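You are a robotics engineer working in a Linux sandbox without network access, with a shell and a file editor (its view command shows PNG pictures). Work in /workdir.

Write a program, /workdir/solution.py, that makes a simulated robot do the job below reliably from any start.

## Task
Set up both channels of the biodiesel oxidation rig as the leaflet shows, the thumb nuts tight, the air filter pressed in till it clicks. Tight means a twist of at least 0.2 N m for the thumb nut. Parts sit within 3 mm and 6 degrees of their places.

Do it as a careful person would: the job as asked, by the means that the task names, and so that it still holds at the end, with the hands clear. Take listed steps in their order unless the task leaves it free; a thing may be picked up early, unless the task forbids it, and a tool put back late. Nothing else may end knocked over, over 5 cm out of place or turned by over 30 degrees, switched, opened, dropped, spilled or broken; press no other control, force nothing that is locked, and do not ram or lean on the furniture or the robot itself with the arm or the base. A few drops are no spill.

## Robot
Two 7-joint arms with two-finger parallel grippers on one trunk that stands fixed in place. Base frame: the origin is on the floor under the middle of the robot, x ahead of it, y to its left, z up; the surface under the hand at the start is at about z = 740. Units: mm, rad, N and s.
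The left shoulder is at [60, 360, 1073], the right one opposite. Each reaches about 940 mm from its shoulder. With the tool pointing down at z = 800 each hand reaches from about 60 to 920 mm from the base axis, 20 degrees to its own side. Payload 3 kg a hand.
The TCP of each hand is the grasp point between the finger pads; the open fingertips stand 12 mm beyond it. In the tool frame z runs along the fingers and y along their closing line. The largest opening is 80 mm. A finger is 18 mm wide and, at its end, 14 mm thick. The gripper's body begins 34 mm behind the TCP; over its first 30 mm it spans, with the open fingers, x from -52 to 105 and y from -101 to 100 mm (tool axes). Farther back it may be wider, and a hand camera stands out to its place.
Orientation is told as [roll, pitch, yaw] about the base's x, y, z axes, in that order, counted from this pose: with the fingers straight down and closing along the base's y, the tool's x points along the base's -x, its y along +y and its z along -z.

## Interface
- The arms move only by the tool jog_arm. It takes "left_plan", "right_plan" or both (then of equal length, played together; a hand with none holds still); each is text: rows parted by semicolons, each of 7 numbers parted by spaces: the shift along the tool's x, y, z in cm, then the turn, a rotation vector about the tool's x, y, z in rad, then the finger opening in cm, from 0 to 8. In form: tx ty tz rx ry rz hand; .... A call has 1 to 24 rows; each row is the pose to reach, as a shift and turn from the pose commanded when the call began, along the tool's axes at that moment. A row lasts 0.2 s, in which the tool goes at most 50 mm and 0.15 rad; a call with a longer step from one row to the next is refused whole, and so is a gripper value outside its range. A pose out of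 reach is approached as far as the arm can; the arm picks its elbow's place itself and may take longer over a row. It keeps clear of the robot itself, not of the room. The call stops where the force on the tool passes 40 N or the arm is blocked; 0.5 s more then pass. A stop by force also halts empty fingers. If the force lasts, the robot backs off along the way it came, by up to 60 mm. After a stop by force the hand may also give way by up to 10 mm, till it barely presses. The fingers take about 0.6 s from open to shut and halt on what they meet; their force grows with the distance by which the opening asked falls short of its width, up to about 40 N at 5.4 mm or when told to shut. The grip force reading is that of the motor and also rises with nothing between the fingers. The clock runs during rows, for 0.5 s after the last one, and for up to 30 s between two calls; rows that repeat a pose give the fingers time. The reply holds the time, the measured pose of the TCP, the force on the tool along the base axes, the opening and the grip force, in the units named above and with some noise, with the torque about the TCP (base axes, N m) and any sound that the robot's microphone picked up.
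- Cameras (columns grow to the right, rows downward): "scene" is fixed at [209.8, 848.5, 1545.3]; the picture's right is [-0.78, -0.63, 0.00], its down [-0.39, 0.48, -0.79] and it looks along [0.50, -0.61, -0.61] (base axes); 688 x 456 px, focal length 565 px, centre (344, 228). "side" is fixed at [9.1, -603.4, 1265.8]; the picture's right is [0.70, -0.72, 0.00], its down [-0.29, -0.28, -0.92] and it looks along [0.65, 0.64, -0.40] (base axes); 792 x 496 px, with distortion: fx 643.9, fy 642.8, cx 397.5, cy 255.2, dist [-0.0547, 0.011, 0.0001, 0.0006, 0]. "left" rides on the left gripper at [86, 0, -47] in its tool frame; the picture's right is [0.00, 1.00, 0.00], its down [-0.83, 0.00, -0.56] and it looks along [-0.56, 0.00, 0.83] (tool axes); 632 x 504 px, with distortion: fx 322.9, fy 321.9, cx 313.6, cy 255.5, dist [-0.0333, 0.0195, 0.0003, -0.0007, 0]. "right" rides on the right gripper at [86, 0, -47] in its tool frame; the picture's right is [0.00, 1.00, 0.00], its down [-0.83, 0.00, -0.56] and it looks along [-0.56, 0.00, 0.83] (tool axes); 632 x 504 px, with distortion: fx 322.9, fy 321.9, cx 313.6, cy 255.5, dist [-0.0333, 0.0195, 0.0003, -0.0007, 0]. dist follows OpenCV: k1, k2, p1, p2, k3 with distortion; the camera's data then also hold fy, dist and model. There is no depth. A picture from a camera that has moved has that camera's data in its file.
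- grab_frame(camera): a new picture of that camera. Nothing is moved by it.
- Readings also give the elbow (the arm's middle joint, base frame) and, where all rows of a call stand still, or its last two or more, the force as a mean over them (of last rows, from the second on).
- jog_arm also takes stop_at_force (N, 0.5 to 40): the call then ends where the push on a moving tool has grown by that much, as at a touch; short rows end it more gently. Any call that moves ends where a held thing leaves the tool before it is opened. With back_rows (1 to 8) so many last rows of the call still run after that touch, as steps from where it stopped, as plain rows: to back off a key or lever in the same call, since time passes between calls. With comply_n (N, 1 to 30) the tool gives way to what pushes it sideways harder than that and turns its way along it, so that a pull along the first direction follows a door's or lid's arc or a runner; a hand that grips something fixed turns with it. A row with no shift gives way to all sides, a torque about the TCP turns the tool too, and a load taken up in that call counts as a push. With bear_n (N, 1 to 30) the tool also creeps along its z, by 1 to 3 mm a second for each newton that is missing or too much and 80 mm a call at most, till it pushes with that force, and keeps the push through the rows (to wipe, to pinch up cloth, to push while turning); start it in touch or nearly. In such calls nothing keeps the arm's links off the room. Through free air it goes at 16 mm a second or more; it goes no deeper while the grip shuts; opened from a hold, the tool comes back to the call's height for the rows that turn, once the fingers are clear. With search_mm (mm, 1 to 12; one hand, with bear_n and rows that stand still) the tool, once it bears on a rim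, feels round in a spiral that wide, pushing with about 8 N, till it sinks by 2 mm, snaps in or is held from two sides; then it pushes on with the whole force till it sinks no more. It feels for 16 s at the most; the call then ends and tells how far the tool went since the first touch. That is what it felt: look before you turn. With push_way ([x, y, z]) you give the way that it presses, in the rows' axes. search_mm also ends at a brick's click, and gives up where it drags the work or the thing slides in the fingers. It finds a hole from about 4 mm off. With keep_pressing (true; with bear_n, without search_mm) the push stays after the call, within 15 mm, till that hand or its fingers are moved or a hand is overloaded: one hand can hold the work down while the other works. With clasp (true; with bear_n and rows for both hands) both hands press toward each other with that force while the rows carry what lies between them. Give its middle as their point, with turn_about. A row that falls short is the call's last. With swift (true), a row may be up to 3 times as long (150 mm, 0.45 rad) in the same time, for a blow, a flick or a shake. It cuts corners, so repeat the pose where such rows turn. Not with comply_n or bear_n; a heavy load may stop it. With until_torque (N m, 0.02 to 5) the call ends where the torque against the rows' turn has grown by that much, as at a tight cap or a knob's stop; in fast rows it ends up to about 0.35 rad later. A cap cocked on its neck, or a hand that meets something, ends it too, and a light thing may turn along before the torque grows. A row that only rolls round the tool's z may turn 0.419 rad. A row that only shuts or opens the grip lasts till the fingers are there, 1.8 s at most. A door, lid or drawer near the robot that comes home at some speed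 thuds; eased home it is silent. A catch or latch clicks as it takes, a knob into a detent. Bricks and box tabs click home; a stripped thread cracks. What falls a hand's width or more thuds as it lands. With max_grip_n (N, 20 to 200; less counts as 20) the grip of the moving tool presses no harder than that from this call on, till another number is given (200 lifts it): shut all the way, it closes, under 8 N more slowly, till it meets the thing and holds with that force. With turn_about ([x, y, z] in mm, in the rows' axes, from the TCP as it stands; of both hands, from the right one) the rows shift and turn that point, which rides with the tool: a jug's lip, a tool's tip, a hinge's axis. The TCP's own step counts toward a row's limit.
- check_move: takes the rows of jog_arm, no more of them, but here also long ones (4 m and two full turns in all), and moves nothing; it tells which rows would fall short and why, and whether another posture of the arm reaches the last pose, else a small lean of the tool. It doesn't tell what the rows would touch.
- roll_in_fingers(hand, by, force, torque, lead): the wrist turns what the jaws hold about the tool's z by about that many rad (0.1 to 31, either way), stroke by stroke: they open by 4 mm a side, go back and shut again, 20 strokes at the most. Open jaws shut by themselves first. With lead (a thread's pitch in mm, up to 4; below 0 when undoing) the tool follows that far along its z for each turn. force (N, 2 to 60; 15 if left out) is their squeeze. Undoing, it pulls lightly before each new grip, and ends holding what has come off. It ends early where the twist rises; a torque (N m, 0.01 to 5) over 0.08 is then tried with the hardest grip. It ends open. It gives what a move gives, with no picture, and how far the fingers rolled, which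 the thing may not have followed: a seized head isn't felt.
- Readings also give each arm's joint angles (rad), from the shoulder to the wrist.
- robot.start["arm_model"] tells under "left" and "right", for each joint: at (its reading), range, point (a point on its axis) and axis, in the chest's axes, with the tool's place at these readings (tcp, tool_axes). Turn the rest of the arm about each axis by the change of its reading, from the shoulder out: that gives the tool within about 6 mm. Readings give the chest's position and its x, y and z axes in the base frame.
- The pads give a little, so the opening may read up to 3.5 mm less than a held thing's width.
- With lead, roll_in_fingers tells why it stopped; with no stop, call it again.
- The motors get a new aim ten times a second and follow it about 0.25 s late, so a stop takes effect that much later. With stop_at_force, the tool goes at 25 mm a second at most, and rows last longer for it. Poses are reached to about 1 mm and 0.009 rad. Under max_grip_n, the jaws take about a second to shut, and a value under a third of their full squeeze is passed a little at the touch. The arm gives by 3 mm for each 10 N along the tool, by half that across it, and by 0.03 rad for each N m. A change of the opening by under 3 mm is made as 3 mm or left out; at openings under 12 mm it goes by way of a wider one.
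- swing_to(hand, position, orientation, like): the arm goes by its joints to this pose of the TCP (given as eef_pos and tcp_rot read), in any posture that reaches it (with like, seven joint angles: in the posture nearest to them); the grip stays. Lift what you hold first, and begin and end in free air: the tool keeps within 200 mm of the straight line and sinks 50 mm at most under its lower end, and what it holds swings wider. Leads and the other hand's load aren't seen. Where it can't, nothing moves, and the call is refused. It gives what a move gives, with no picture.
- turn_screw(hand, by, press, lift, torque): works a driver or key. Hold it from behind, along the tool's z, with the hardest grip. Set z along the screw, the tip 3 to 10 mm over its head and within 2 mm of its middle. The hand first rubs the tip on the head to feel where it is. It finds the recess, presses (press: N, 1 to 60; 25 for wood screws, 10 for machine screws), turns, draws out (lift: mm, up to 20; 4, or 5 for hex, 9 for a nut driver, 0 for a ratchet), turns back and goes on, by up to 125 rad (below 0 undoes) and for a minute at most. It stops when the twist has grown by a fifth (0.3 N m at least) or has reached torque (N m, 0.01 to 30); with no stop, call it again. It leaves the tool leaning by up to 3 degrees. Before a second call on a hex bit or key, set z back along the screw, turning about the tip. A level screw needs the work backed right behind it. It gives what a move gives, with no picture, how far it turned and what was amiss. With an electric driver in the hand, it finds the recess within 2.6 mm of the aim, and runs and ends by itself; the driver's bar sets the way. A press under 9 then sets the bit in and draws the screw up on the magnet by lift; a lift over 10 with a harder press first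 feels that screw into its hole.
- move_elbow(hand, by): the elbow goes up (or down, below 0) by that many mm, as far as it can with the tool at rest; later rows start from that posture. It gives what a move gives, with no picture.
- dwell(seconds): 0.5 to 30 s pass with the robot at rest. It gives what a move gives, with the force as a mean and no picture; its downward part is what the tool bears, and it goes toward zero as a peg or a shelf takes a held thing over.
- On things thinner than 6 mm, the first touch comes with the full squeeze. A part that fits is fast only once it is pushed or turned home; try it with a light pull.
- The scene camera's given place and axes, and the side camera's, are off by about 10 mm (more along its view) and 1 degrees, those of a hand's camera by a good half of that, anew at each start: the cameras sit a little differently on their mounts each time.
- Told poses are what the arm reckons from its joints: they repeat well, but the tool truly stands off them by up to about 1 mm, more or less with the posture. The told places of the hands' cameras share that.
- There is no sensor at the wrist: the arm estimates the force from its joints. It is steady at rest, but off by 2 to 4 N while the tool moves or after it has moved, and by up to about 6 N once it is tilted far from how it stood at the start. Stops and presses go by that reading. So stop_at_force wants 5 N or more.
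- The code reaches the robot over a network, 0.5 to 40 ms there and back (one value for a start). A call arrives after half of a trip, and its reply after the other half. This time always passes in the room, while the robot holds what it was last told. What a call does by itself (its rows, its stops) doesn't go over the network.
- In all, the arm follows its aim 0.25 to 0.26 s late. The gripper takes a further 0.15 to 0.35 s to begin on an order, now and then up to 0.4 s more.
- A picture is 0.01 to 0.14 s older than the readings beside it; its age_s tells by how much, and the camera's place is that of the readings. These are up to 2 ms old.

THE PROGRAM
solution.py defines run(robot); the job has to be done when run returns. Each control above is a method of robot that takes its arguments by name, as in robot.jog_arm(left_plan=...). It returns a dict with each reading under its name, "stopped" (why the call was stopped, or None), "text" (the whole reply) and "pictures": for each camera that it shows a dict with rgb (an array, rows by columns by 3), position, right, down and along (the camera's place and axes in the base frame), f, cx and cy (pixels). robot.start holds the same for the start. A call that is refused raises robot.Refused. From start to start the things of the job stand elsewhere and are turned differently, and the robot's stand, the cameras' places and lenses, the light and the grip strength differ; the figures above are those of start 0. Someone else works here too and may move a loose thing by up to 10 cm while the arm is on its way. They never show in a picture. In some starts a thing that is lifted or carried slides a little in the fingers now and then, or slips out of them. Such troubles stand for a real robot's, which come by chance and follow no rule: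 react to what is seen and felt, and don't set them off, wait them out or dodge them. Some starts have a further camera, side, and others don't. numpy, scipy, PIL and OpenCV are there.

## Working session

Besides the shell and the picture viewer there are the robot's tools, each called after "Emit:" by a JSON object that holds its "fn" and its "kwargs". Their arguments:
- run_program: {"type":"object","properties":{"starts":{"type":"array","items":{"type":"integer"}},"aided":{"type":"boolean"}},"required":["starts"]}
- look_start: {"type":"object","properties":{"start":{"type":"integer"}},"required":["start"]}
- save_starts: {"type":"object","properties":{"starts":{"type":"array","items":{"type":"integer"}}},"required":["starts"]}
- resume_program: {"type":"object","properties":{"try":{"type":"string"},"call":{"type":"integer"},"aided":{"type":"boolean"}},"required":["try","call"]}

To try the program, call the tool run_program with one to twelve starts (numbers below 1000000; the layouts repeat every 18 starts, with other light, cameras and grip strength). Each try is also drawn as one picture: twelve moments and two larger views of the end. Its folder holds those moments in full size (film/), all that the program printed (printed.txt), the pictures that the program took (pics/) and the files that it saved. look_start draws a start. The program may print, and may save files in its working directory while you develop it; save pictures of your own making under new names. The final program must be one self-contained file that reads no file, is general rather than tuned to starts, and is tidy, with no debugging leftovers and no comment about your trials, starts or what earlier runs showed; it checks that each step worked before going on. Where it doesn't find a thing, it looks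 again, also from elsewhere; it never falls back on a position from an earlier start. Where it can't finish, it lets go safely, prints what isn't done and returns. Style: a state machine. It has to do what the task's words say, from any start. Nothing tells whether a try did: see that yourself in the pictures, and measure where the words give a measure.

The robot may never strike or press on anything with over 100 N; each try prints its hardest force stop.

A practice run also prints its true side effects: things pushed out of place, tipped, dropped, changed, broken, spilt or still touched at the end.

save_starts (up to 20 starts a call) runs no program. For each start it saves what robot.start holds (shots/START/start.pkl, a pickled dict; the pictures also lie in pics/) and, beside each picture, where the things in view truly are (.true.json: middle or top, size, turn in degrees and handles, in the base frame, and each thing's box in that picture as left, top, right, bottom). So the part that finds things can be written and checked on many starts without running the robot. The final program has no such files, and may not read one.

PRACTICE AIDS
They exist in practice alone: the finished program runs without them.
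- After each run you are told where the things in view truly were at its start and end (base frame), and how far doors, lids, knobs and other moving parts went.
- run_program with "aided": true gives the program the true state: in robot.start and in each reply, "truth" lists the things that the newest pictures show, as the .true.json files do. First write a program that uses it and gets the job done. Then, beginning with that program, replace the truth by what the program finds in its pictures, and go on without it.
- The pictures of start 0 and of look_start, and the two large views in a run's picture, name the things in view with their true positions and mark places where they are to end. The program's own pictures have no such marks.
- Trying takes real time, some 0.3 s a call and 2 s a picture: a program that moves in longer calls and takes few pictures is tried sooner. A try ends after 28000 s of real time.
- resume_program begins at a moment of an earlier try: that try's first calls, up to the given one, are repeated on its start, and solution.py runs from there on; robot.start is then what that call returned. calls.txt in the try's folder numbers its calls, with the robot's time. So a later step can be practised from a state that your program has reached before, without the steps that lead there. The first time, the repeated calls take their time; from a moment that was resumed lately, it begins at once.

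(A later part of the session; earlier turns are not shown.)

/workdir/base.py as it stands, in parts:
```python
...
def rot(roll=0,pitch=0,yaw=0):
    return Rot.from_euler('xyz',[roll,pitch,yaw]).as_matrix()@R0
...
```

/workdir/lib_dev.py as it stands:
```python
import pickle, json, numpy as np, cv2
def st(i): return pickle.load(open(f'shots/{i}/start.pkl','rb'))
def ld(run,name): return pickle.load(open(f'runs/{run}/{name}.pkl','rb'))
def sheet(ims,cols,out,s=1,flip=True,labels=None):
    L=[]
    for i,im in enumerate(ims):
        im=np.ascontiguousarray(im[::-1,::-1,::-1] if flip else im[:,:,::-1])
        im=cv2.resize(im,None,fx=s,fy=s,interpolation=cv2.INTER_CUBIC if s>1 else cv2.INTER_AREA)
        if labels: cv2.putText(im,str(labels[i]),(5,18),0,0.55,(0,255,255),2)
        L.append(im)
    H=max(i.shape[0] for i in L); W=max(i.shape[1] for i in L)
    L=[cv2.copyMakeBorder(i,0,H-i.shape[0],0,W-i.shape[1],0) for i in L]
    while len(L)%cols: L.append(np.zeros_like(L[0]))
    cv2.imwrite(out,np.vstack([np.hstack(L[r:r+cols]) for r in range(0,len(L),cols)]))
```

View /workdir/v/a.png

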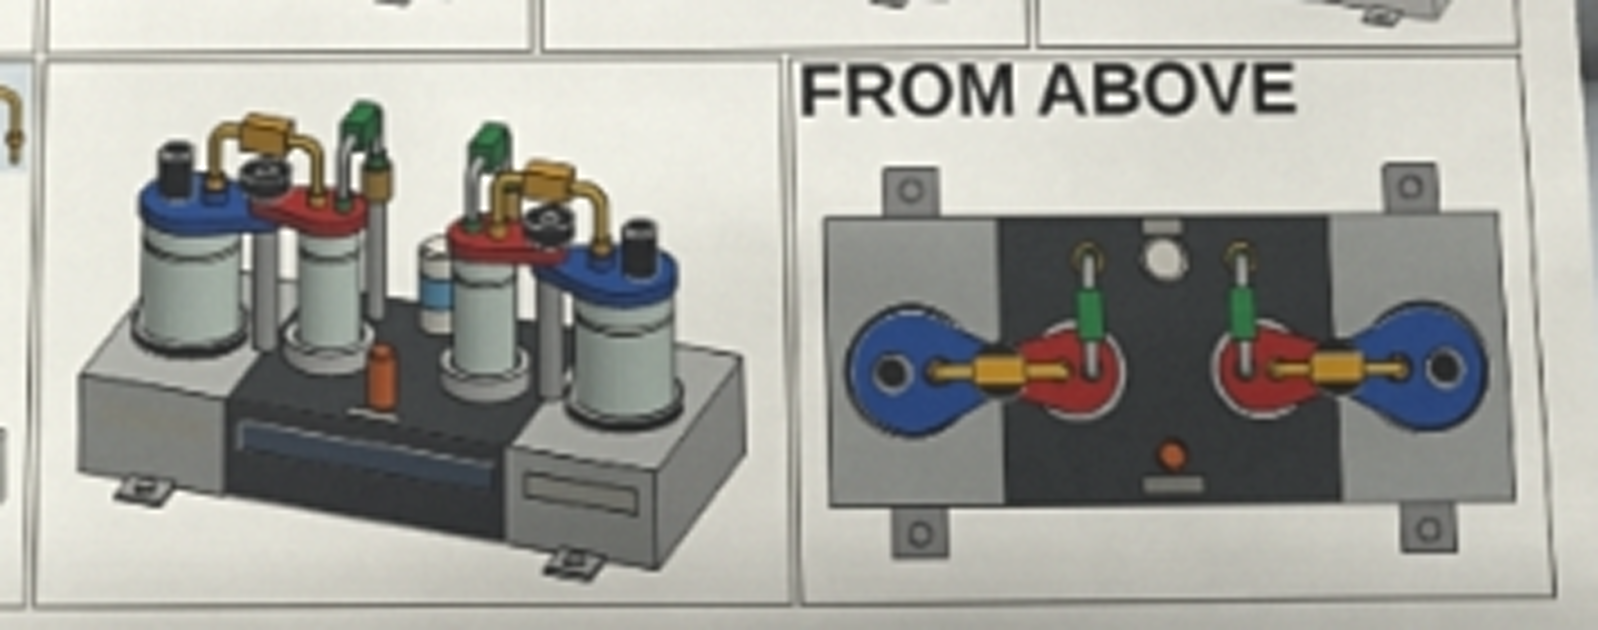

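View /workdir/v/b.png

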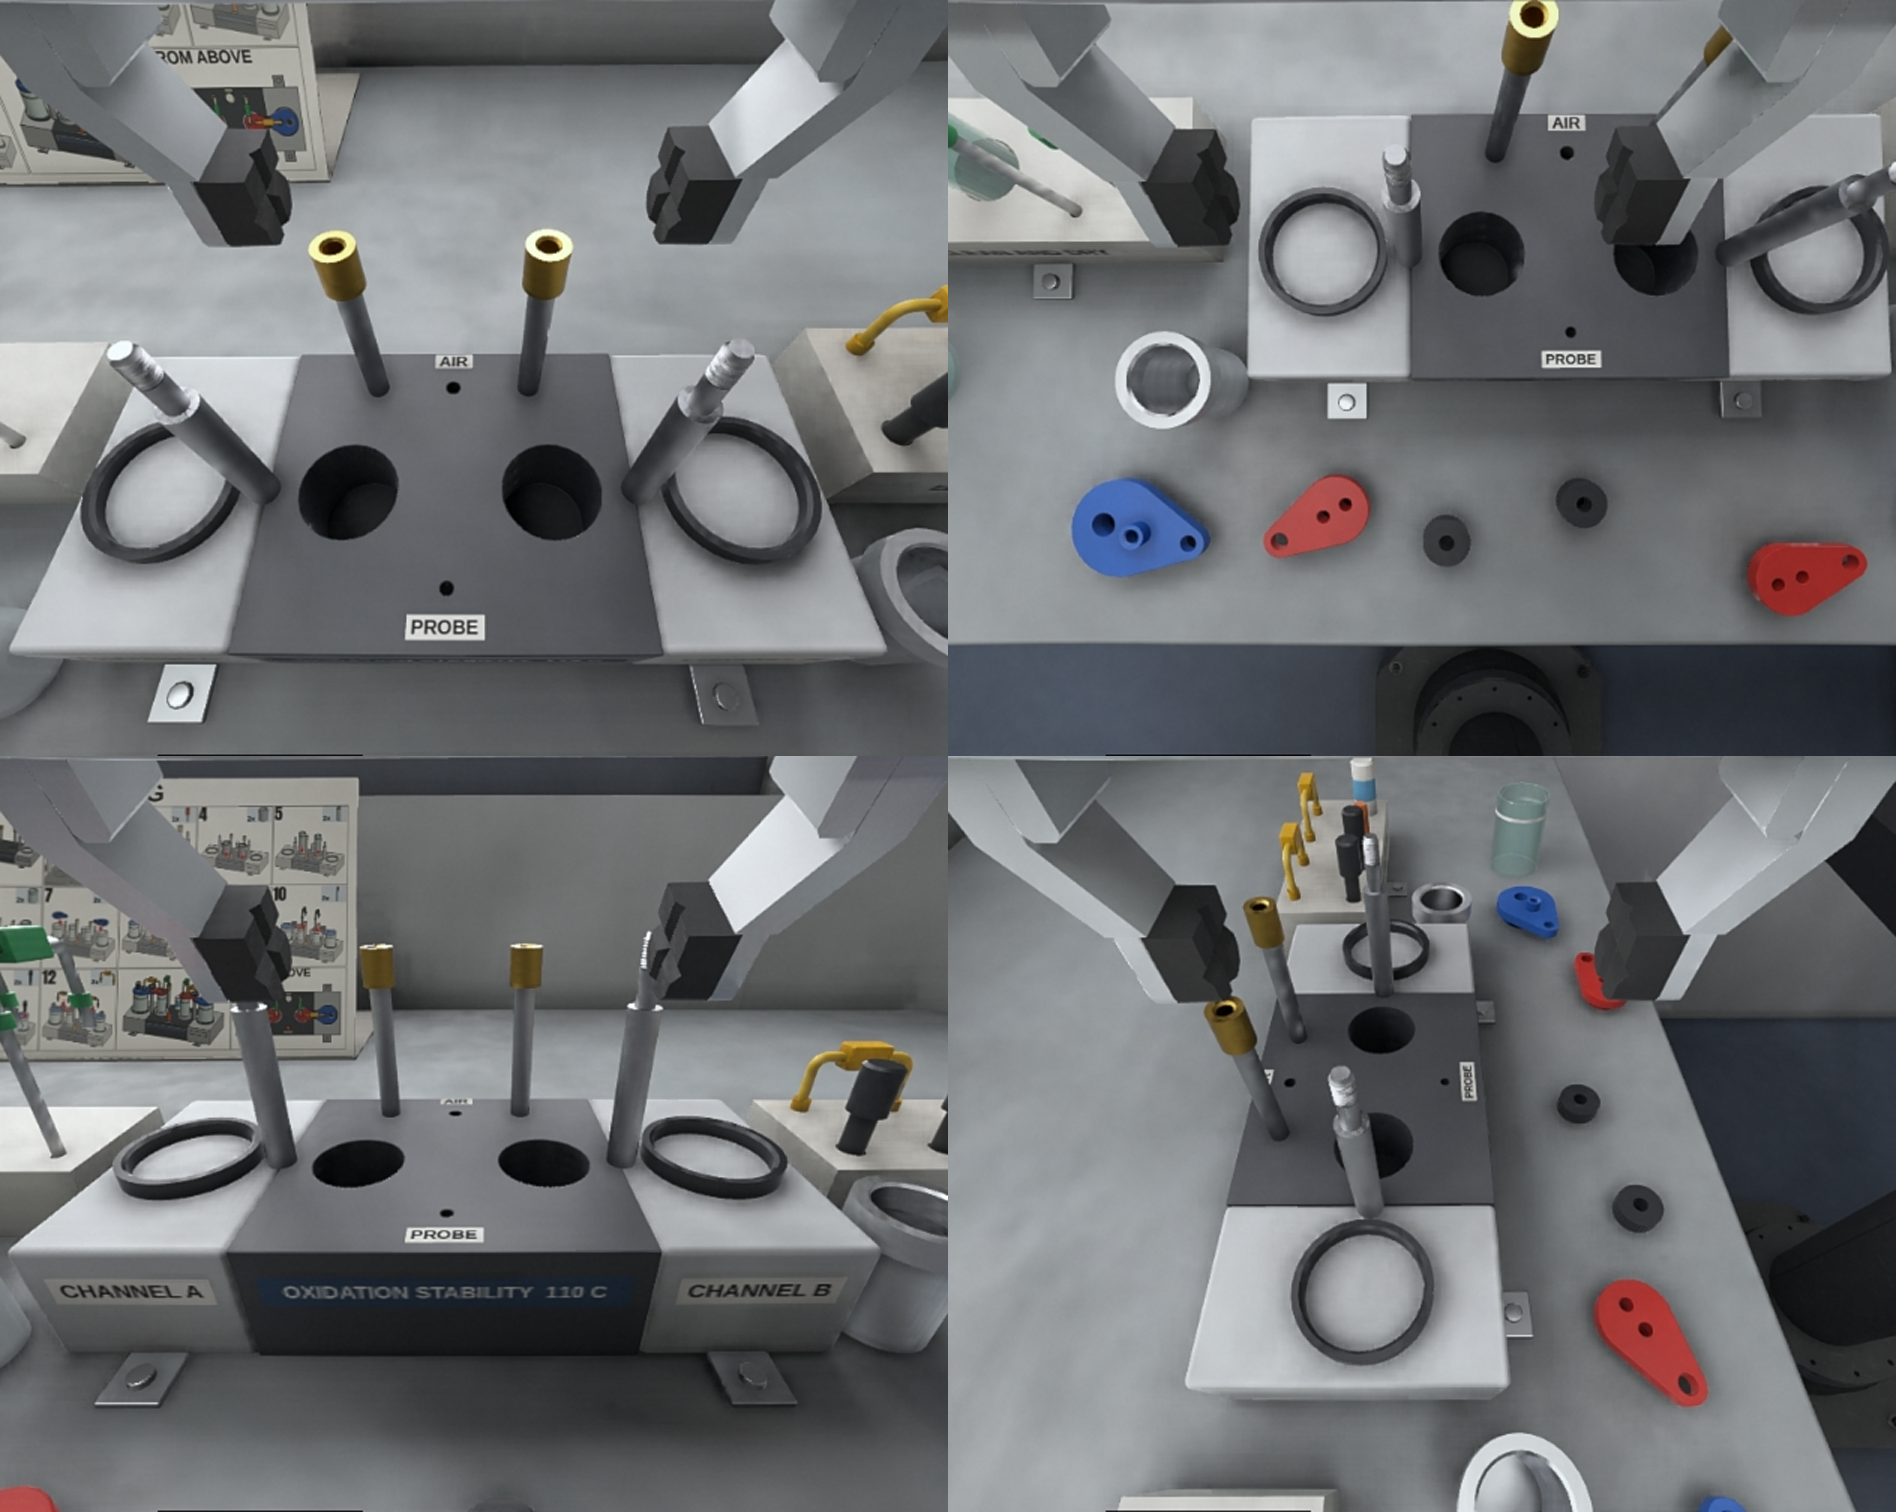

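```bash
cd /workdir; python3 -c "
from lib_dev import *
r='003_start13'
sheet([ld(r,'L%02d'%i)['rgb'] for i in (2,13,20,21)],2,'v/a.png',1.5)
sheet([ld(r,'R%02d'%i)['rgb'] for i in (0,4,6,3)],2,'v/b.png',1.5)
"
```

```text
(no output)
```

View /workdir/v/a.png

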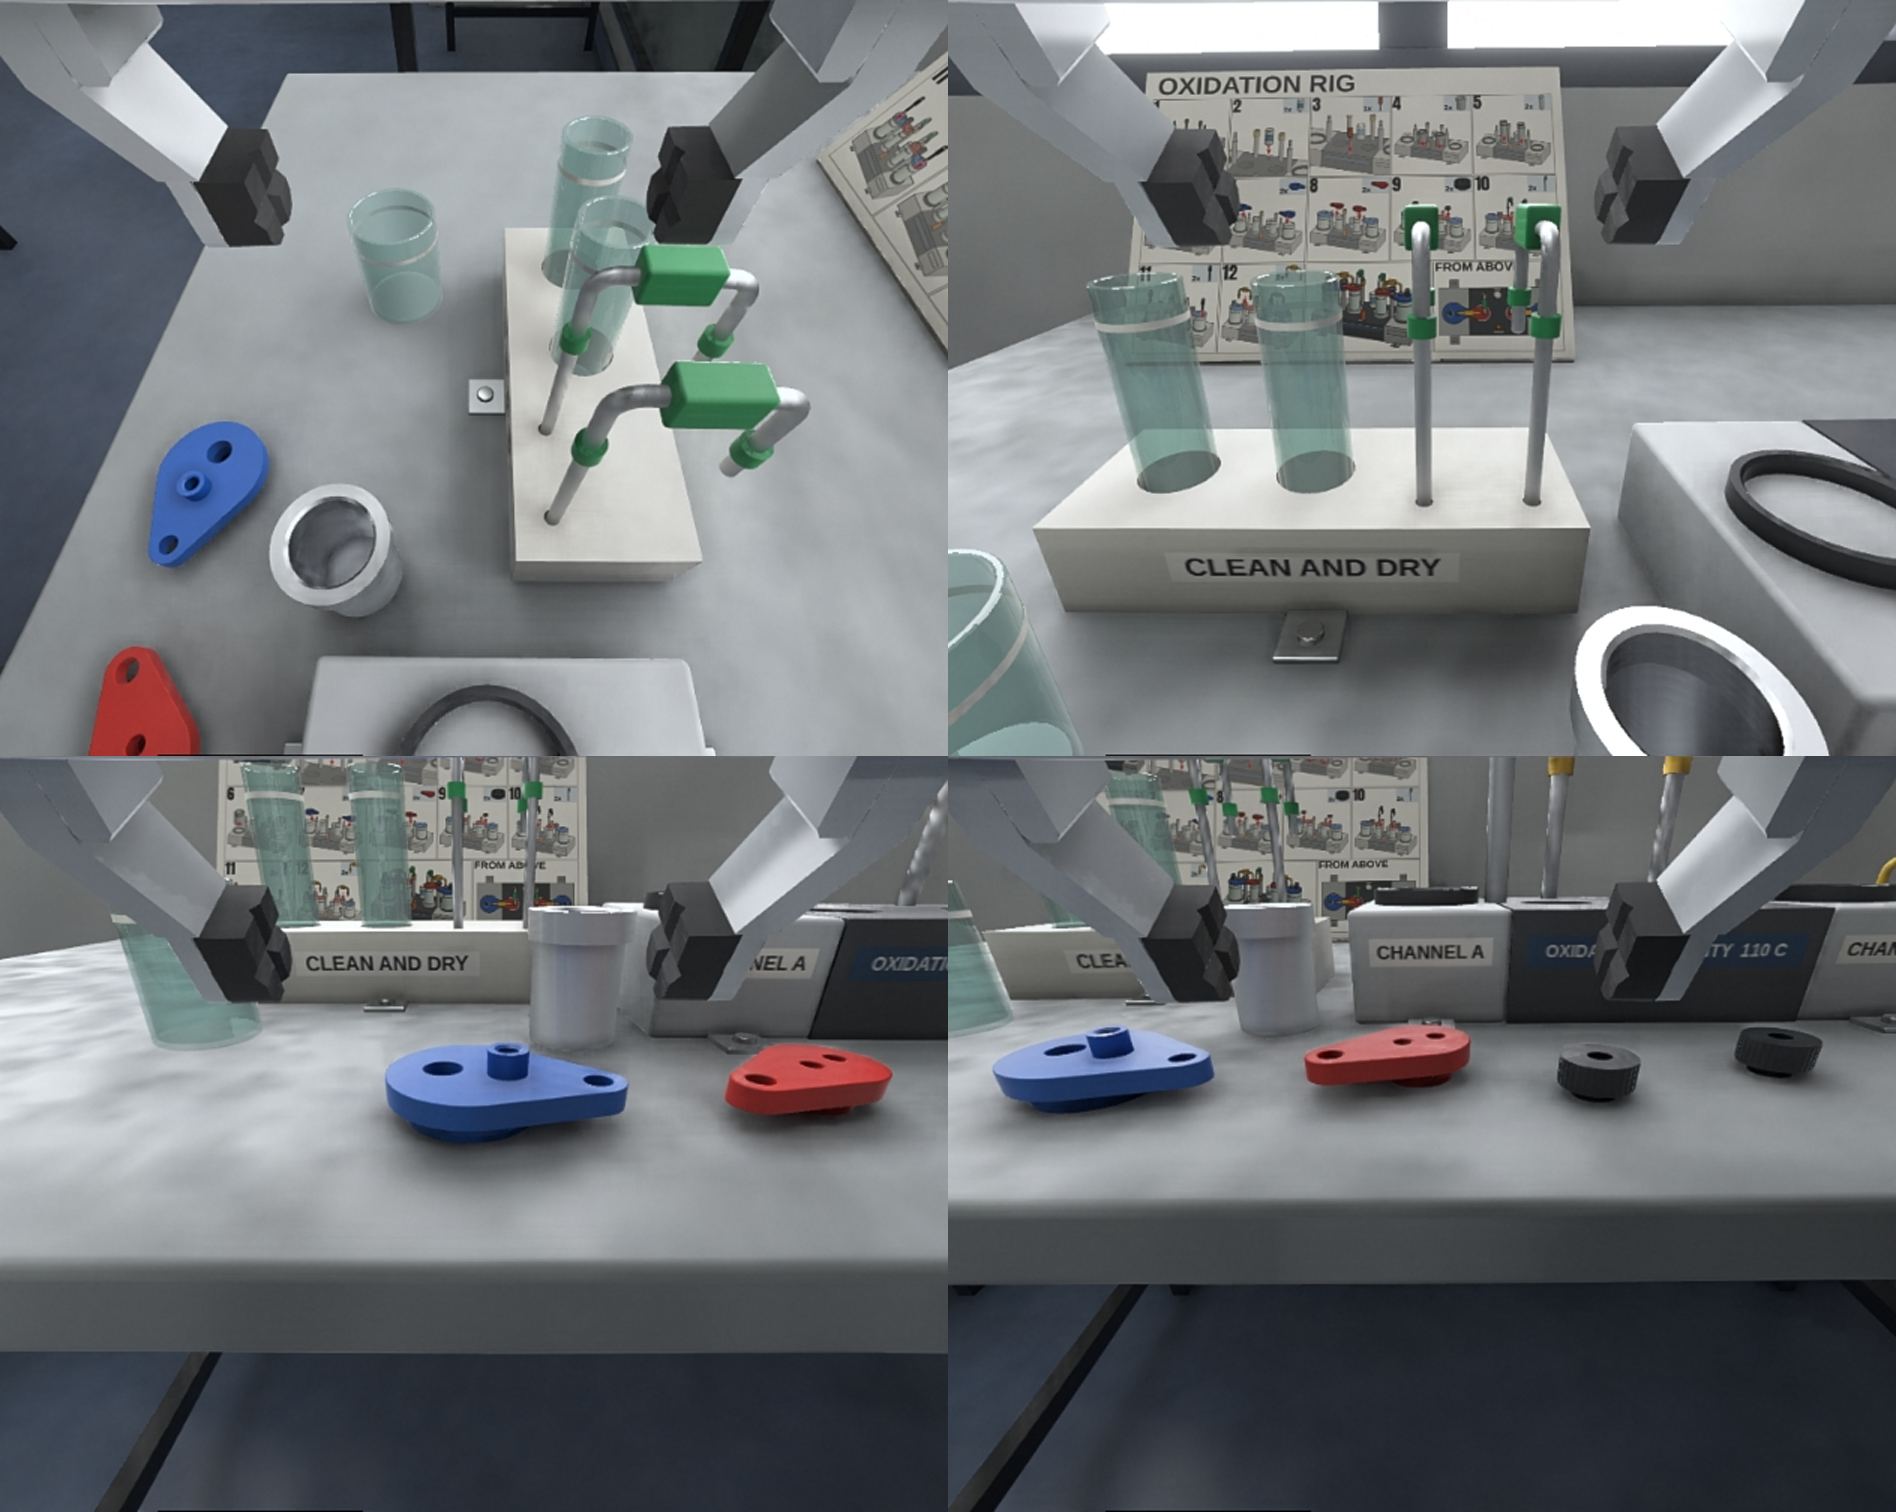

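View /workdir/v/b.png

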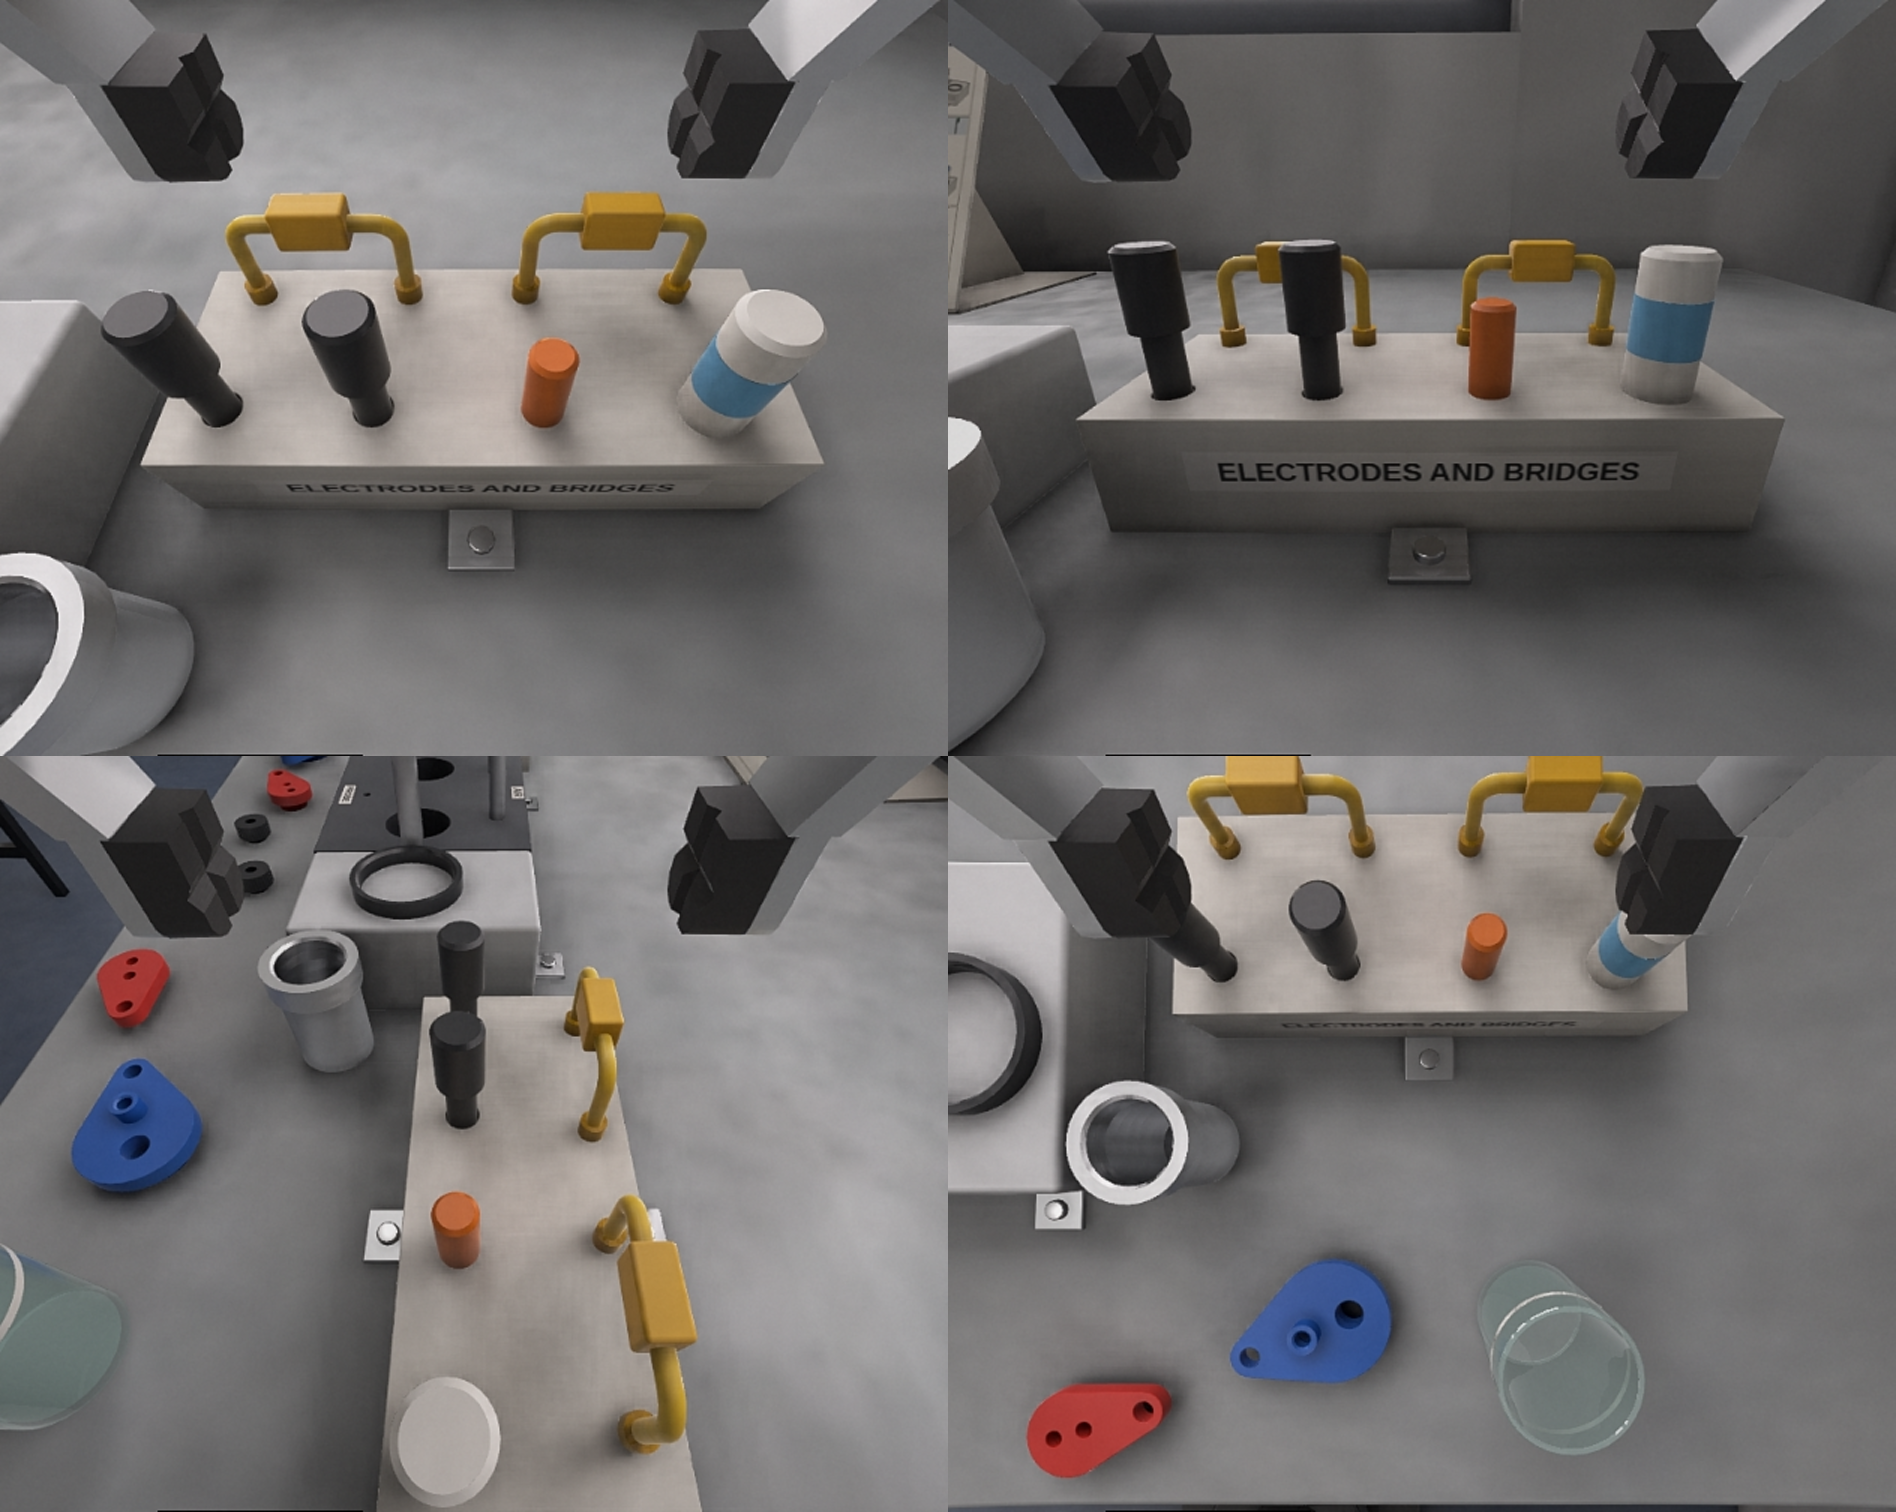

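```bash
cd /workdir; python3 -c "
from lib_dev import *
from base import *
np.set_printoptions(precision=3,suppress=True,linewidth=200)
for i in range(18):
    d=st(i); o=[]
    for c in ['left','right']:
        p=d['pictures'][c]; R=rot(*d[c+'_tcp_rot'])
        o+=[R.T@(p['position']-d[c+'_eef_pos']).round(1),R.T@p['along'],R.T@p['right']]
    print(i,*o)
r='003_start13'
for n in ['L02','L05','L08','L10']:
    p=ld(r,n); d=p['read']; R=rot(*d['left_tcp_rot']); print(R.T@(p['position']-d['left_eef_pos']),R.T@p['along'],p['age_s'])
print(d.keys())
"
```

```text
0 [ 85.597  -1.471 -47.3  ] [-0.563  0.001  0.826] [ 0.001  1.    -0.   ] [ 85.2  -0.3 -47.4] [-0.562  0.001  0.827] [ 0.     1.    -0.001]
1 [ 83.9   0.3 -47.4] [-0.563 -0.001  0.826] [-0.001  1.     0.   ] [ 85.5   1.  -47.4] [-0.563 -0.001  0.826] [-0.001  1.     0.   ]
2 [ 84.395  -0.3   -47.231] [-0.563 -0.002  0.827] [-0.001  1.     0.001] [ 85.499   0.471 -47.4  ] [-0.562 -0.002  0.827] [-0.002  1.     0.001]
3 [ 86.9   1.2 -47.3] [-0.562 -0.     0.827] [-0.001  1.     0.   ] [ 86.5  -0.1 -47.4] [-0.562 -0.     0.827] [-0.001  1.     0.   ]
4 [ 87.1  -0.5 -47. ] [-0.563 -0.001  0.826] [-0.001  1.     0.001] [ 86.1  -0.4 -47.6] [-0.562 -0.001  0.827] [-0.001  1.     0.001]
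5 [ 85.8   1.4 -47.3] [-0.563 -0.     0.827] [0.001 1.    0.001] [ 86.5   0.1 -47.7] [-0.563  0.     0.827] [ 0.001  1.    -0.   ]
6 [ 85.194  -1.7   -47.13 ] [-0.563 -0.002  0.826] [0.    1.    0.002] [ 84.6  -0.1 -47.6] [-0.563 -0.001  0.827] [0.    1.    0.002]
7 [ 87.6   0.7 -47.3] [-0.563 -0.002  0.826] [-0.002  1.     0.001] [ 86.4  -0.7 -47.4] [-0.563 -0.002  0.826] [-0.001  1.     0.001]
8 [ 85.294  -1.8   -47.13 ] [-0.564 -0.001  0.826] [-0.     1.     0.001] [ 84.7   0.  -47.3] [-0.563 -0.002  0.826] [-0.001  1.     0.002]
9 [ 85.9  -1.2 -47.3] [-0.563  0.     0.827] [0.001 1.    0.001] [ 85.1   -0.17 -47.3 ] [-0.563  0.     0.826] [0.002 1.    0.001]
10 [ 85.302  -1.571 -47.371] [-0.562  0.001  0.827] [-0.     1.    -0.001] [ 85.3  -0.2 -47.4] [-0.563  0.001  0.826] [-0.     1.    -0.001]
11 [ 84.5  -1.  -47.2] [-0.562  0.001  0.827] [0.002 1.    0.   ] [ 85.5   0.4 -47.5] [-0.562  0.001  0.827] [ 0.001  1.    -0.   ]
12 [ 86.5  -0.9 -47.3] [-0.563 -0.001  0.827] [-0.001  1.     0.   ] [ 85.5  -0.7 -47.4] [-0.562 -0.     0.827] [-0.  1.  0.]
13 [ 85.    1.7 -47.1] [-0.562 -0.     0.827] [0.    1.    0.001] [ 86.3   0.8 -47.4] [-0.562 -0.     0.827] [0.001 1.    0.001]
14 [ 87.4  -0.2 -47.2] [-0.562 -0.002  0.827] [-0.002  1.     0.   ] [ 85.895  -0.7   -47.428] [-0.562 -0.002  0.827] [-0.002  1.     0.   ]
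15 [ 86.804   0.774 -47.374] [-0.564 -0.001  0.826] [-0.     1.     0.001] [ 86.2  -0.3 -47.6] [-0.564 -0.001  0.826] [0.    1.    0.001]
16 [ 86.2   1.6 -47.2] [-0.561 -0.001  0.828] [0.    1.    0.002] [ 86.4  -0.1 -47.5] [-0.561 -0.001  0.828] [0.001 1.    0.002]
17 [ 85.      1.806 -47.204] [-0.564 -0.     0.826] [-0.001  1.    -0.001] [ 86.7   0.6 -47.5] [-0.563 -0.001  0.826] [-0.002  1.    -0.   ]Traceback (most recent call last):
  File "<string>", line 13, in <module>
    p=ld(r,n); d=p['read']; R=rot(*d['left_tcp_rot']); print(R.T@(p['position']-d['left_eef_pos']),R.T@p['along'],p['age_s'])
                                   ~^^^^^^^^^^^^^^^^
KeyError: 'left_tcp_rot'
```

```bash
cd /workdir; python3 -c "
from lib_dev import *
from base import *
import re
np.set_printoptions(precision=4,suppress=True,linewidth=200)
r='003_start13'
print(ld(r,'L05')['read'])
L=open(f'runs/{r}/printed.txt').read().splitlines()
names=[None]+['leaf%d'%i for i in range(10)]+[None]+['L%02d'%i for i in range(27)]+[None]+['R%02d'%i for i in range(11)]
for n,l in zip(names,L):
    if not n: continue
    a=re.findall(r'\[[^\]]*\]',l); P=np.array(eval(a[0])); R=rot(*eval(a[1])); p=ld(r,n)
    print(n,(R.T@(p['position']-P)).round(1),R.T@p['along'],p['age_s'],P,a[1])
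"
```

```text
{'stopped': None, 'text': 'taken', 'taken': ''}
leaf0 [ 85.    1.9 -47. ] [-0.5631 -0.0001  0.8263] 0.051 [ 879.9  439.9 1050. ] [0.004, -0.499, 0.0]
leaf1 [ 84.6   1.6 -46.7] [-0.5616  0.001   0.8274] 0.056 [ 934.3  508.3 1036.4] [-0.003, -0.501, 0.002]
leaf2 [ 84.8   1.6 -46.7] [-0.5631  0.0008  0.8264] 0.043 [ 936.7  496.6 1034.4] [-0.003, -0.499, 0.002]
leaf3 [ 84.9   1.5 -46.7] [-0.5626  0.0003  0.8268] 0.031 [ 949.2  398.5 1031.3] [0.003, -0.506, -0.002]
leaf4 [ 84.9   1.4 -47. ] [-0.5624  0.0006  0.8268] 0.05 [949.8 339.7 920.2] [0.002, -0.55, -0.002]
leaf5 [ 85.    1.4 -46.5] [-0.5621  0.0002  0.8271] 0.054 [949.5 440.4 919.9] [0.0, -0.55, 0.0]
leaf6 [ 85.    1.3 -46.9] [-0.562   0.0005  0.8272] 0.026 [948.6 506.8 919.1] [0.002, -0.55, -0.002]
leaf7 [ 85.    1.3 -46.9] [-0.5615  0.0003  0.8274] 0.044 [930.5 539.3 860.4] [-0.008, -0.548, 0.003]
leaf8 [ 85.    1.6 -46.6] [-0.5634 -0.0002  0.8261] 0.032 [929.6 440.5 859.6] [0.0, -0.551, 0.002]
leaf9 [ 84.9   1.3 -47.2] [-0.562  -0.0004  0.8272] 0.05 [929.1 439.5 964.8] [0.002, -0.363, 0.0]
L00 [ 84.8   1.7 -47.4] [-0.5626 -0.0013  0.8268] 0.038 [739.7 380.6 929.2] [0.004, 0.004, -0.005]
L01 [ 84.5   1.8 -47.2] [-0.562   0.0011  0.8271] 0.042 [739.8 279.9 931.5] [0.0, -0.004, -0.004]
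L02 [ 84.3  -1.1 -47.3] [-0.5614  0.0004  0.8276] 0.049 [720.  280.2 929.5] [0.0, -0.002, 1.578]
L03 [ 86.   -1.7 -47. ] [-0.5626  0.0013  0.8267] 0.028 [720.1 279.1 929.8] [0.002, 0.0, 2.602]
L04 [ 84.6   1.4 -47.2] [-0.562   0.      0.8272] 0.045 [740.1 121.  929.4] [0.0, 0.007, 0.0]
L05 [ 84.8   1.5 -47.1] [-0.5628  0.0005  0.8266] 0.05 [739.6  39.5 929.8] [0.002, -0.005, 0.0]
L06 [ 84.6   1.1 -47.4] [-0.5631  0.0005  0.8264] 0.054 [739.8 -39.8 930.5] [0.0, 0.002, 0.001]
L07 [ 84.5   1.6 -47.6] [-0.5613  0.      0.8276] 0.039 [718.2   1.6 930.3] [-0.005, 0.274, 0.002]
L08 [ 84.7   1.7 -47.8] [-0.5621 -0.0011  0.8271] 0.037 [700.9 120.5 930.5] [0.0, 0.544, -0.002]
L09 [ 84.6   1.6 -47.8] [-0.5626 -0.0004  0.8268] 0.049 [698.5 101.9 930.4] [0.004, 0.548, 0.002]
L10 [ 84.9   1.6 -46.7] [-0.5624  0.0012  0.8268] 0.038 [640.3  39.8 900.2] [-0.004, -0.499, -0.004]
L11 [ 85.1   1.7 -46.5] [-0.562   0.0012  0.8271] 0.036 [639.5 120.  900.4] [-0.004, -0.499, 0.005]
L12 [ 84.7   1.4 -46.7] [-0.5621  0.0017  0.827 ] 0.025 [639.6 320.2 900.9] [0.0, -0.499, 0.001]
L13 [ 85.    1.4 -46.7] [-0.5628  0.0013  0.8267] 0.029 [700.  299.8 899.4] [0.007, -0.602, -0.002]
L14 [ 84.4   1.8 -47.5] [-0.5611  0.0009  0.8277] 0.034 [599.6 299.5 850.4] [0.0, -0.001, 0.002]
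L15 [ 84.4   1.6 -47.2] [-0.5618 -0.0015  0.8273] 0.049 [599.8 170.7 830. ] [0.002, 0.0, -0.003]
L16 [ 84.9   1.9 -46.9] [-0.5632 -0.0016  0.8264] 0.03 [599.2  39.  830. ] [0.002, 0.002, -0.003]
L17 [ 85.1   1.6 -47.7] [-0.5625 -0.0014  0.8269] 0.035 [560.8  40.9 830.8] [-0.002, 0.499, 0.0]
L18 [ 84.6   1.6 -47.8] [-0.5612  0.0008  0.8277] 0.049 [540.  169.7 829.7] [-0.006, 0.497, -0.001]
L19 [ 84.8   1.2 -47.8] [-0.5623 -0.0002  0.827 ] 0.054 [559.7 290.2 829.6] [0.005, 0.501, 0.005]
L20 [ 85.    1.5 -46.8] [-0.5626 -0.0004  0.8267] 0.026 [540.3 290.4 800.3] [-0.007, -0.499, 0.0]
L21 [ 85.1   1.7 -46.6] [-0.5624 -0.0006  0.8269] 0.031 [519.9 169.1 799.5] [0.007, -0.497, -0.005]
L22 [ 85.1   1.9 -46.7] [-0.5619  0.0003  0.8272] 0.046 [520.6  39.7 800.7] [-0.002, -0.503, 0.002]
L23 [ 84.8   1.4 -47.3] [-0.5628  0.0005  0.8266] 0.05 [519.4  40.5 949.2] [0.005, 0.0, 0.005]
L24 [ 87.2   0.9 -47.1] [-0.5629 -0.0007  0.8265] 0.034 [700.8 139.8 950.1] [-0.003, -0.007, -1.576]
L25 [ 86.3   1.6 -47.1] [-0.5621 -0.0007  0.827 ] 0.039 [700.3 139.5 949.9] [0.002, 0.003, -0.799]
L26 [ 84.6   1.3 -47.4] [-0.562  -0.0002  0.8272] 0.044 [499.2 349.9 998. ] [0.002, -0.004, -0.002]
R00 [ 86.1   1.3 -47.7] [-0.5619  0.0003  0.8272] 0.044 [ 759.9 -239.9  879.9] [0.0, 0.0, 0.0]
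R01 [ 86.2   0.6 -47.5] [-0.5618 -0.0001  0.8273] 0.049 [ 760.6 -180.3  880.6] [0.0, 0.0, 0.0]
R02 [ 86.3   0.9 -47.5] [-0.5617 -0.0003  0.8274] 0.037 [ 760.1 -300.5  879.8] [0.0, 0.0, 0.0]
R03 [ 86.5   0.5 -47.6] [-0.5629 -0.0002  0.8265] 0.028 [ 730.1 -239.4  899.2] [0.001, 0.545, -0.002]
R04 [ 86.    0.6 -48. ] [-0.5619 -0.0003  0.8272] 0.027 [ 699.8 -239.9  860.4] [0.002, -0.599, 0.0]
R05 [ 86.3   0.8 -47.8] [-0.5628  0.0006  0.8267] 0.049 [ 700.2 -300.2  860.6] [0.0, -0.597, 0.0]
R06 [ 85.    0.6 -47.6] [-0.562  -0.0009  0.8271] 0.022 [ 759.5 -240.3  899.8] [0.004, 0.0, 1.573]
R07 [ 86.8  -0.9 -47.2] [-0.5636  0.0001  0.826 ] 0.026 [ 760.3 -240.   900.6] [0.009, 0.005, -1.894]
R08 [ 85.1   0.2 -47.6] [-0.5612  0.0007  0.8277] 0.034 [740.2 -39.5 948.6] [0.005, 0.005, 1.564]
R09 [ 85.7   0.9 -47.3] [-0.5618 -0.0009  0.8272] 0.04 [740.2 -40.1 951.1] [0.002, 0.0, 0.801]
R10 [ 86.1   0.8 -47.6] [-0.5621  0.0006  0.8271] 0.045 [739.6  40.4 929.4] [-0.002, 0.0, 0.002]
```

```bash
cd /workdir; cat > geo.py <<'E'
import numpy as np, cv2
from scipy.spatial.transform import Rotation as Rot
np.set_printoptions(precision=3,suppress=True,linewidth=200)
def campose(p,corr=None):
    R=np.array([p['right'],p['down'],p['along']],float).T
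    u,_,v=np.linalg.svd(R); R=u@v
    c=np.array(p['position'],float)
    if corr is not None:
        c=c+R@corr[:3]; R=R@Rot.from_rotvec(corr[3:6]).as_matrix()
    return c,R
def proj(p,X,corr=None,pose=None):
    c,R=campose(p,corr) if pose is None else pose
    q=(np.asarray(X,float)-c)@R
    x=q[...,0]/q[...,2]; y=q[...,1]/q[...,2]
    k1,k2,p1,p2,k3=p.get('dist',[0]*5)
    f,fy,cx,cy=p['f'],p.get('fy',p['f']),p['cx'],p['cy']
    if corr is not None and len(corr)>6:
        f+=corr[6]; fy+=corr[6]; cx+=corr[7]; cy+=corr[8]; k1+=corr[9]
    r=x*x+y*y; s=1+r*(k1+r*(k2+r*k3))
    return np.stack([f*(x*s+2*p1*x*y+p2*(r+2*x*x))+cx, fy*(y*s+p1*(r+2*y*y)+2*p2*x*y)+cy],-1)
def ray(p,uv,corr=None):
    c,R=campose(p,corr)
    K=np.array([[p['f'],0,p['cx']],[0,p.get('fy',p['f']),p['cy']],[0,0,1.]])
    n=cv2.undistortPoints(np.asarray(uv,float).reshape(-1,1,2),K,np.array(p.get('dist',[0]*5),float)).reshape(-1,2)
    d=np.c_[n,np.ones(len(n))]@R.T
    return c,d/np.linalg.norm(d,axis=1,keepdims=True)
E
cat > ba.py <<'E'
from lib_dev import *
from geo import *
from scipy.optimize import least_squares
import sys
r='003_start13'
for names in (['L%02d'%i for i in range(27)]+['leaf0','leaf3','leaf4','leaf8'],['R%02d'%i for i in range(11)]):
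    P=[ld(r,n) for n in names]
    sift=cv2.SIFT_create(contrastThreshold=0.02,enable_precise_upscale=True)
    F=[]
    for p in P:
        g=cv2.cvtColor(p['rgb'],cv2.COLOR_RGB2GRAY)
        k,d=sift.detectAndCompute(g,None); F.append((np.array([x.pt for x in k]),d,np.array([x.size for x in k])))
    M=[]
    for i in range(len(P)):
        for j in range(i):
            m=cv2.BFMatcher().knnMatch(F[i][1],F[j][1],k=2)
            m=[a for a,b in m if a.distance<0.65*b.distance]
            if len(m)<6: continue
            a=F[i][0][[x.queryIdx for x in m]]; b=F[j][0][[x.trainIdx for x in m]]
            ok=(np.linalg.norm(a-b,axis=1)>6)&(F[i][2][[x.queryIdx for x in m]]<14)
            if ok.sum()>4: M.append((i,j,a[ok][:60],b[ok][:60]))
    def res(x,sep=False):
        out=[]
        for i,j,a,b in M:
            pi,pj=dict(P[i]),dict(P[j])
            if len(x)>6:
                for q in (pi,pj):
                    q['f']+=x[6]; q['fy']+=x[6]; q['cx']+=x[7]; q['cy']+=x[8]; q['dist']=np.array(q['dist'])+[x[9],0,0,0,0]
            c1,d1=ray(pi,a,x); c2,d2=ray(pj,b,x)
            t=(c2-c1)/np.linalg.norm(c2-c1)
            e=np.cross(d1,d2)@t/np.sqrt((np.cross(t,d1)**2).sum(1)+(np.cross(t,d2)**2).sum(1))*323
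            out.append(e)
        return out if sep else np.concatenate(out)
    x=np.zeros(6)
    print(len(M),np.median(np.abs(res(x))))
    for s in (3,1,.4):
        x=least_squares(res,x,loss='cauchy',f_scale=s,x_scale=[1,1,1,.003,.003,.003]).x
    print(x[:3],np.degrees(x[3:]),np.median(np.abs(res(x))))
    np.save('corr_%s.npy'%names[0][0],x)
    y=least_squares(res,np.r_[x,0,0,0,0],loss='cauchy',f_scale=.4,x_scale=[1,1,1,.003,.003,.003,1,1,1,.01],diff_step=None).x
    print(y[:3],np.degrees(y[3:6]),y[6:],np.median(np.abs(res(y))))
    print([(i,j,len(e),round(float(np.median(e)),2)) for (i,j,_,_),e in zip(M,res(x,True)) if len(e)>25][:50])
E
time python3 ba.py
```

```text
385 2.2455536682366204
[-2.275  6.544 -8.456] [0.481 0.353 0.209] 0.5311026613962271
[-2.5    6.171 -8.412] [0.556 0.322 0.219] [-0.113 -0.318 -0.592  0.   ] 0.5239094128829096
[(1, 0, 60, 0.13), (4, 0, 47, -0.02), (4, 1, 52, -0.13), (5, 4, 55, -0.15), (6, 4, 28, -0.01), (6, 5, 44, 0.2), (7, 4, 32, -0.24), (7, 5, 45, -0.07), (7, 6, 50, 0.32), (8, 4, 33, 0.02), (9, 4, 40, -0.12), (9, 5, 26, -0.15), (9, 7, 34, -0.04), (9, 8, 60, 0.21), (10, 0, 45, -0.07), (10, 1, 45, -0.02), (11, 0, 35, -0.21), (11, 1, 41, 0.17), (11, 4, 27, 0.02), (11, 10, 60, 0.13), (12, 0, 43, 0.02), (12, 1, 34, 0.46), (12, 10, 60, 0.01), (12, 11, 60, 0.03), (13, 0, 44, -0.19), (13, 1, 41, 0.33), (13, 10, 60, 0.03), (13, 11, 60, 0.01), (13, 12, 60, 0.01), (14, 12, 60, -0.33), (14, 13, 46, 0.02), (16, 10, 60, 0.12), (16, 11, 29, -0.02), (20, 11, 27, -0.09), (20, 12, 33, 0.12), (20, 13, 29, 0.1), (21, 10, 27, -0.1), (21, 11, 54, -0.02), (21, 12, 34, 0.01), (21, 13, 30, -0.0), (21, 20, 46, -0.03), (22, 10, 26, -0.17), (22, 11, 37, -0.0), (22, 12, 33, 0.16), (22, 20, 36, 0.15), (22, 21, 47, 0.2), (23, 10, 43, -0.22), (23, 11, 32,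 -0.25), (23, 16, 26, -0.27), (25, 4, 36, 0.07)]
47 38.92570021596588
[-4.774 -0.906 10.541] [0.35  0.249 0.107] 41.26894276547287
[-5.254 -2.937 10.383] [0.523 0.047 0.092] [ 1.292 -2.858 -3.793 -0.006] 40.67686051040018
[(5, 4, 53, -0.13), (9, 8, 34, -0.19), (10, 6, 26, -3.01)]
real	0m17.167s
user	0m21.734s
sys	0m0.468s
```

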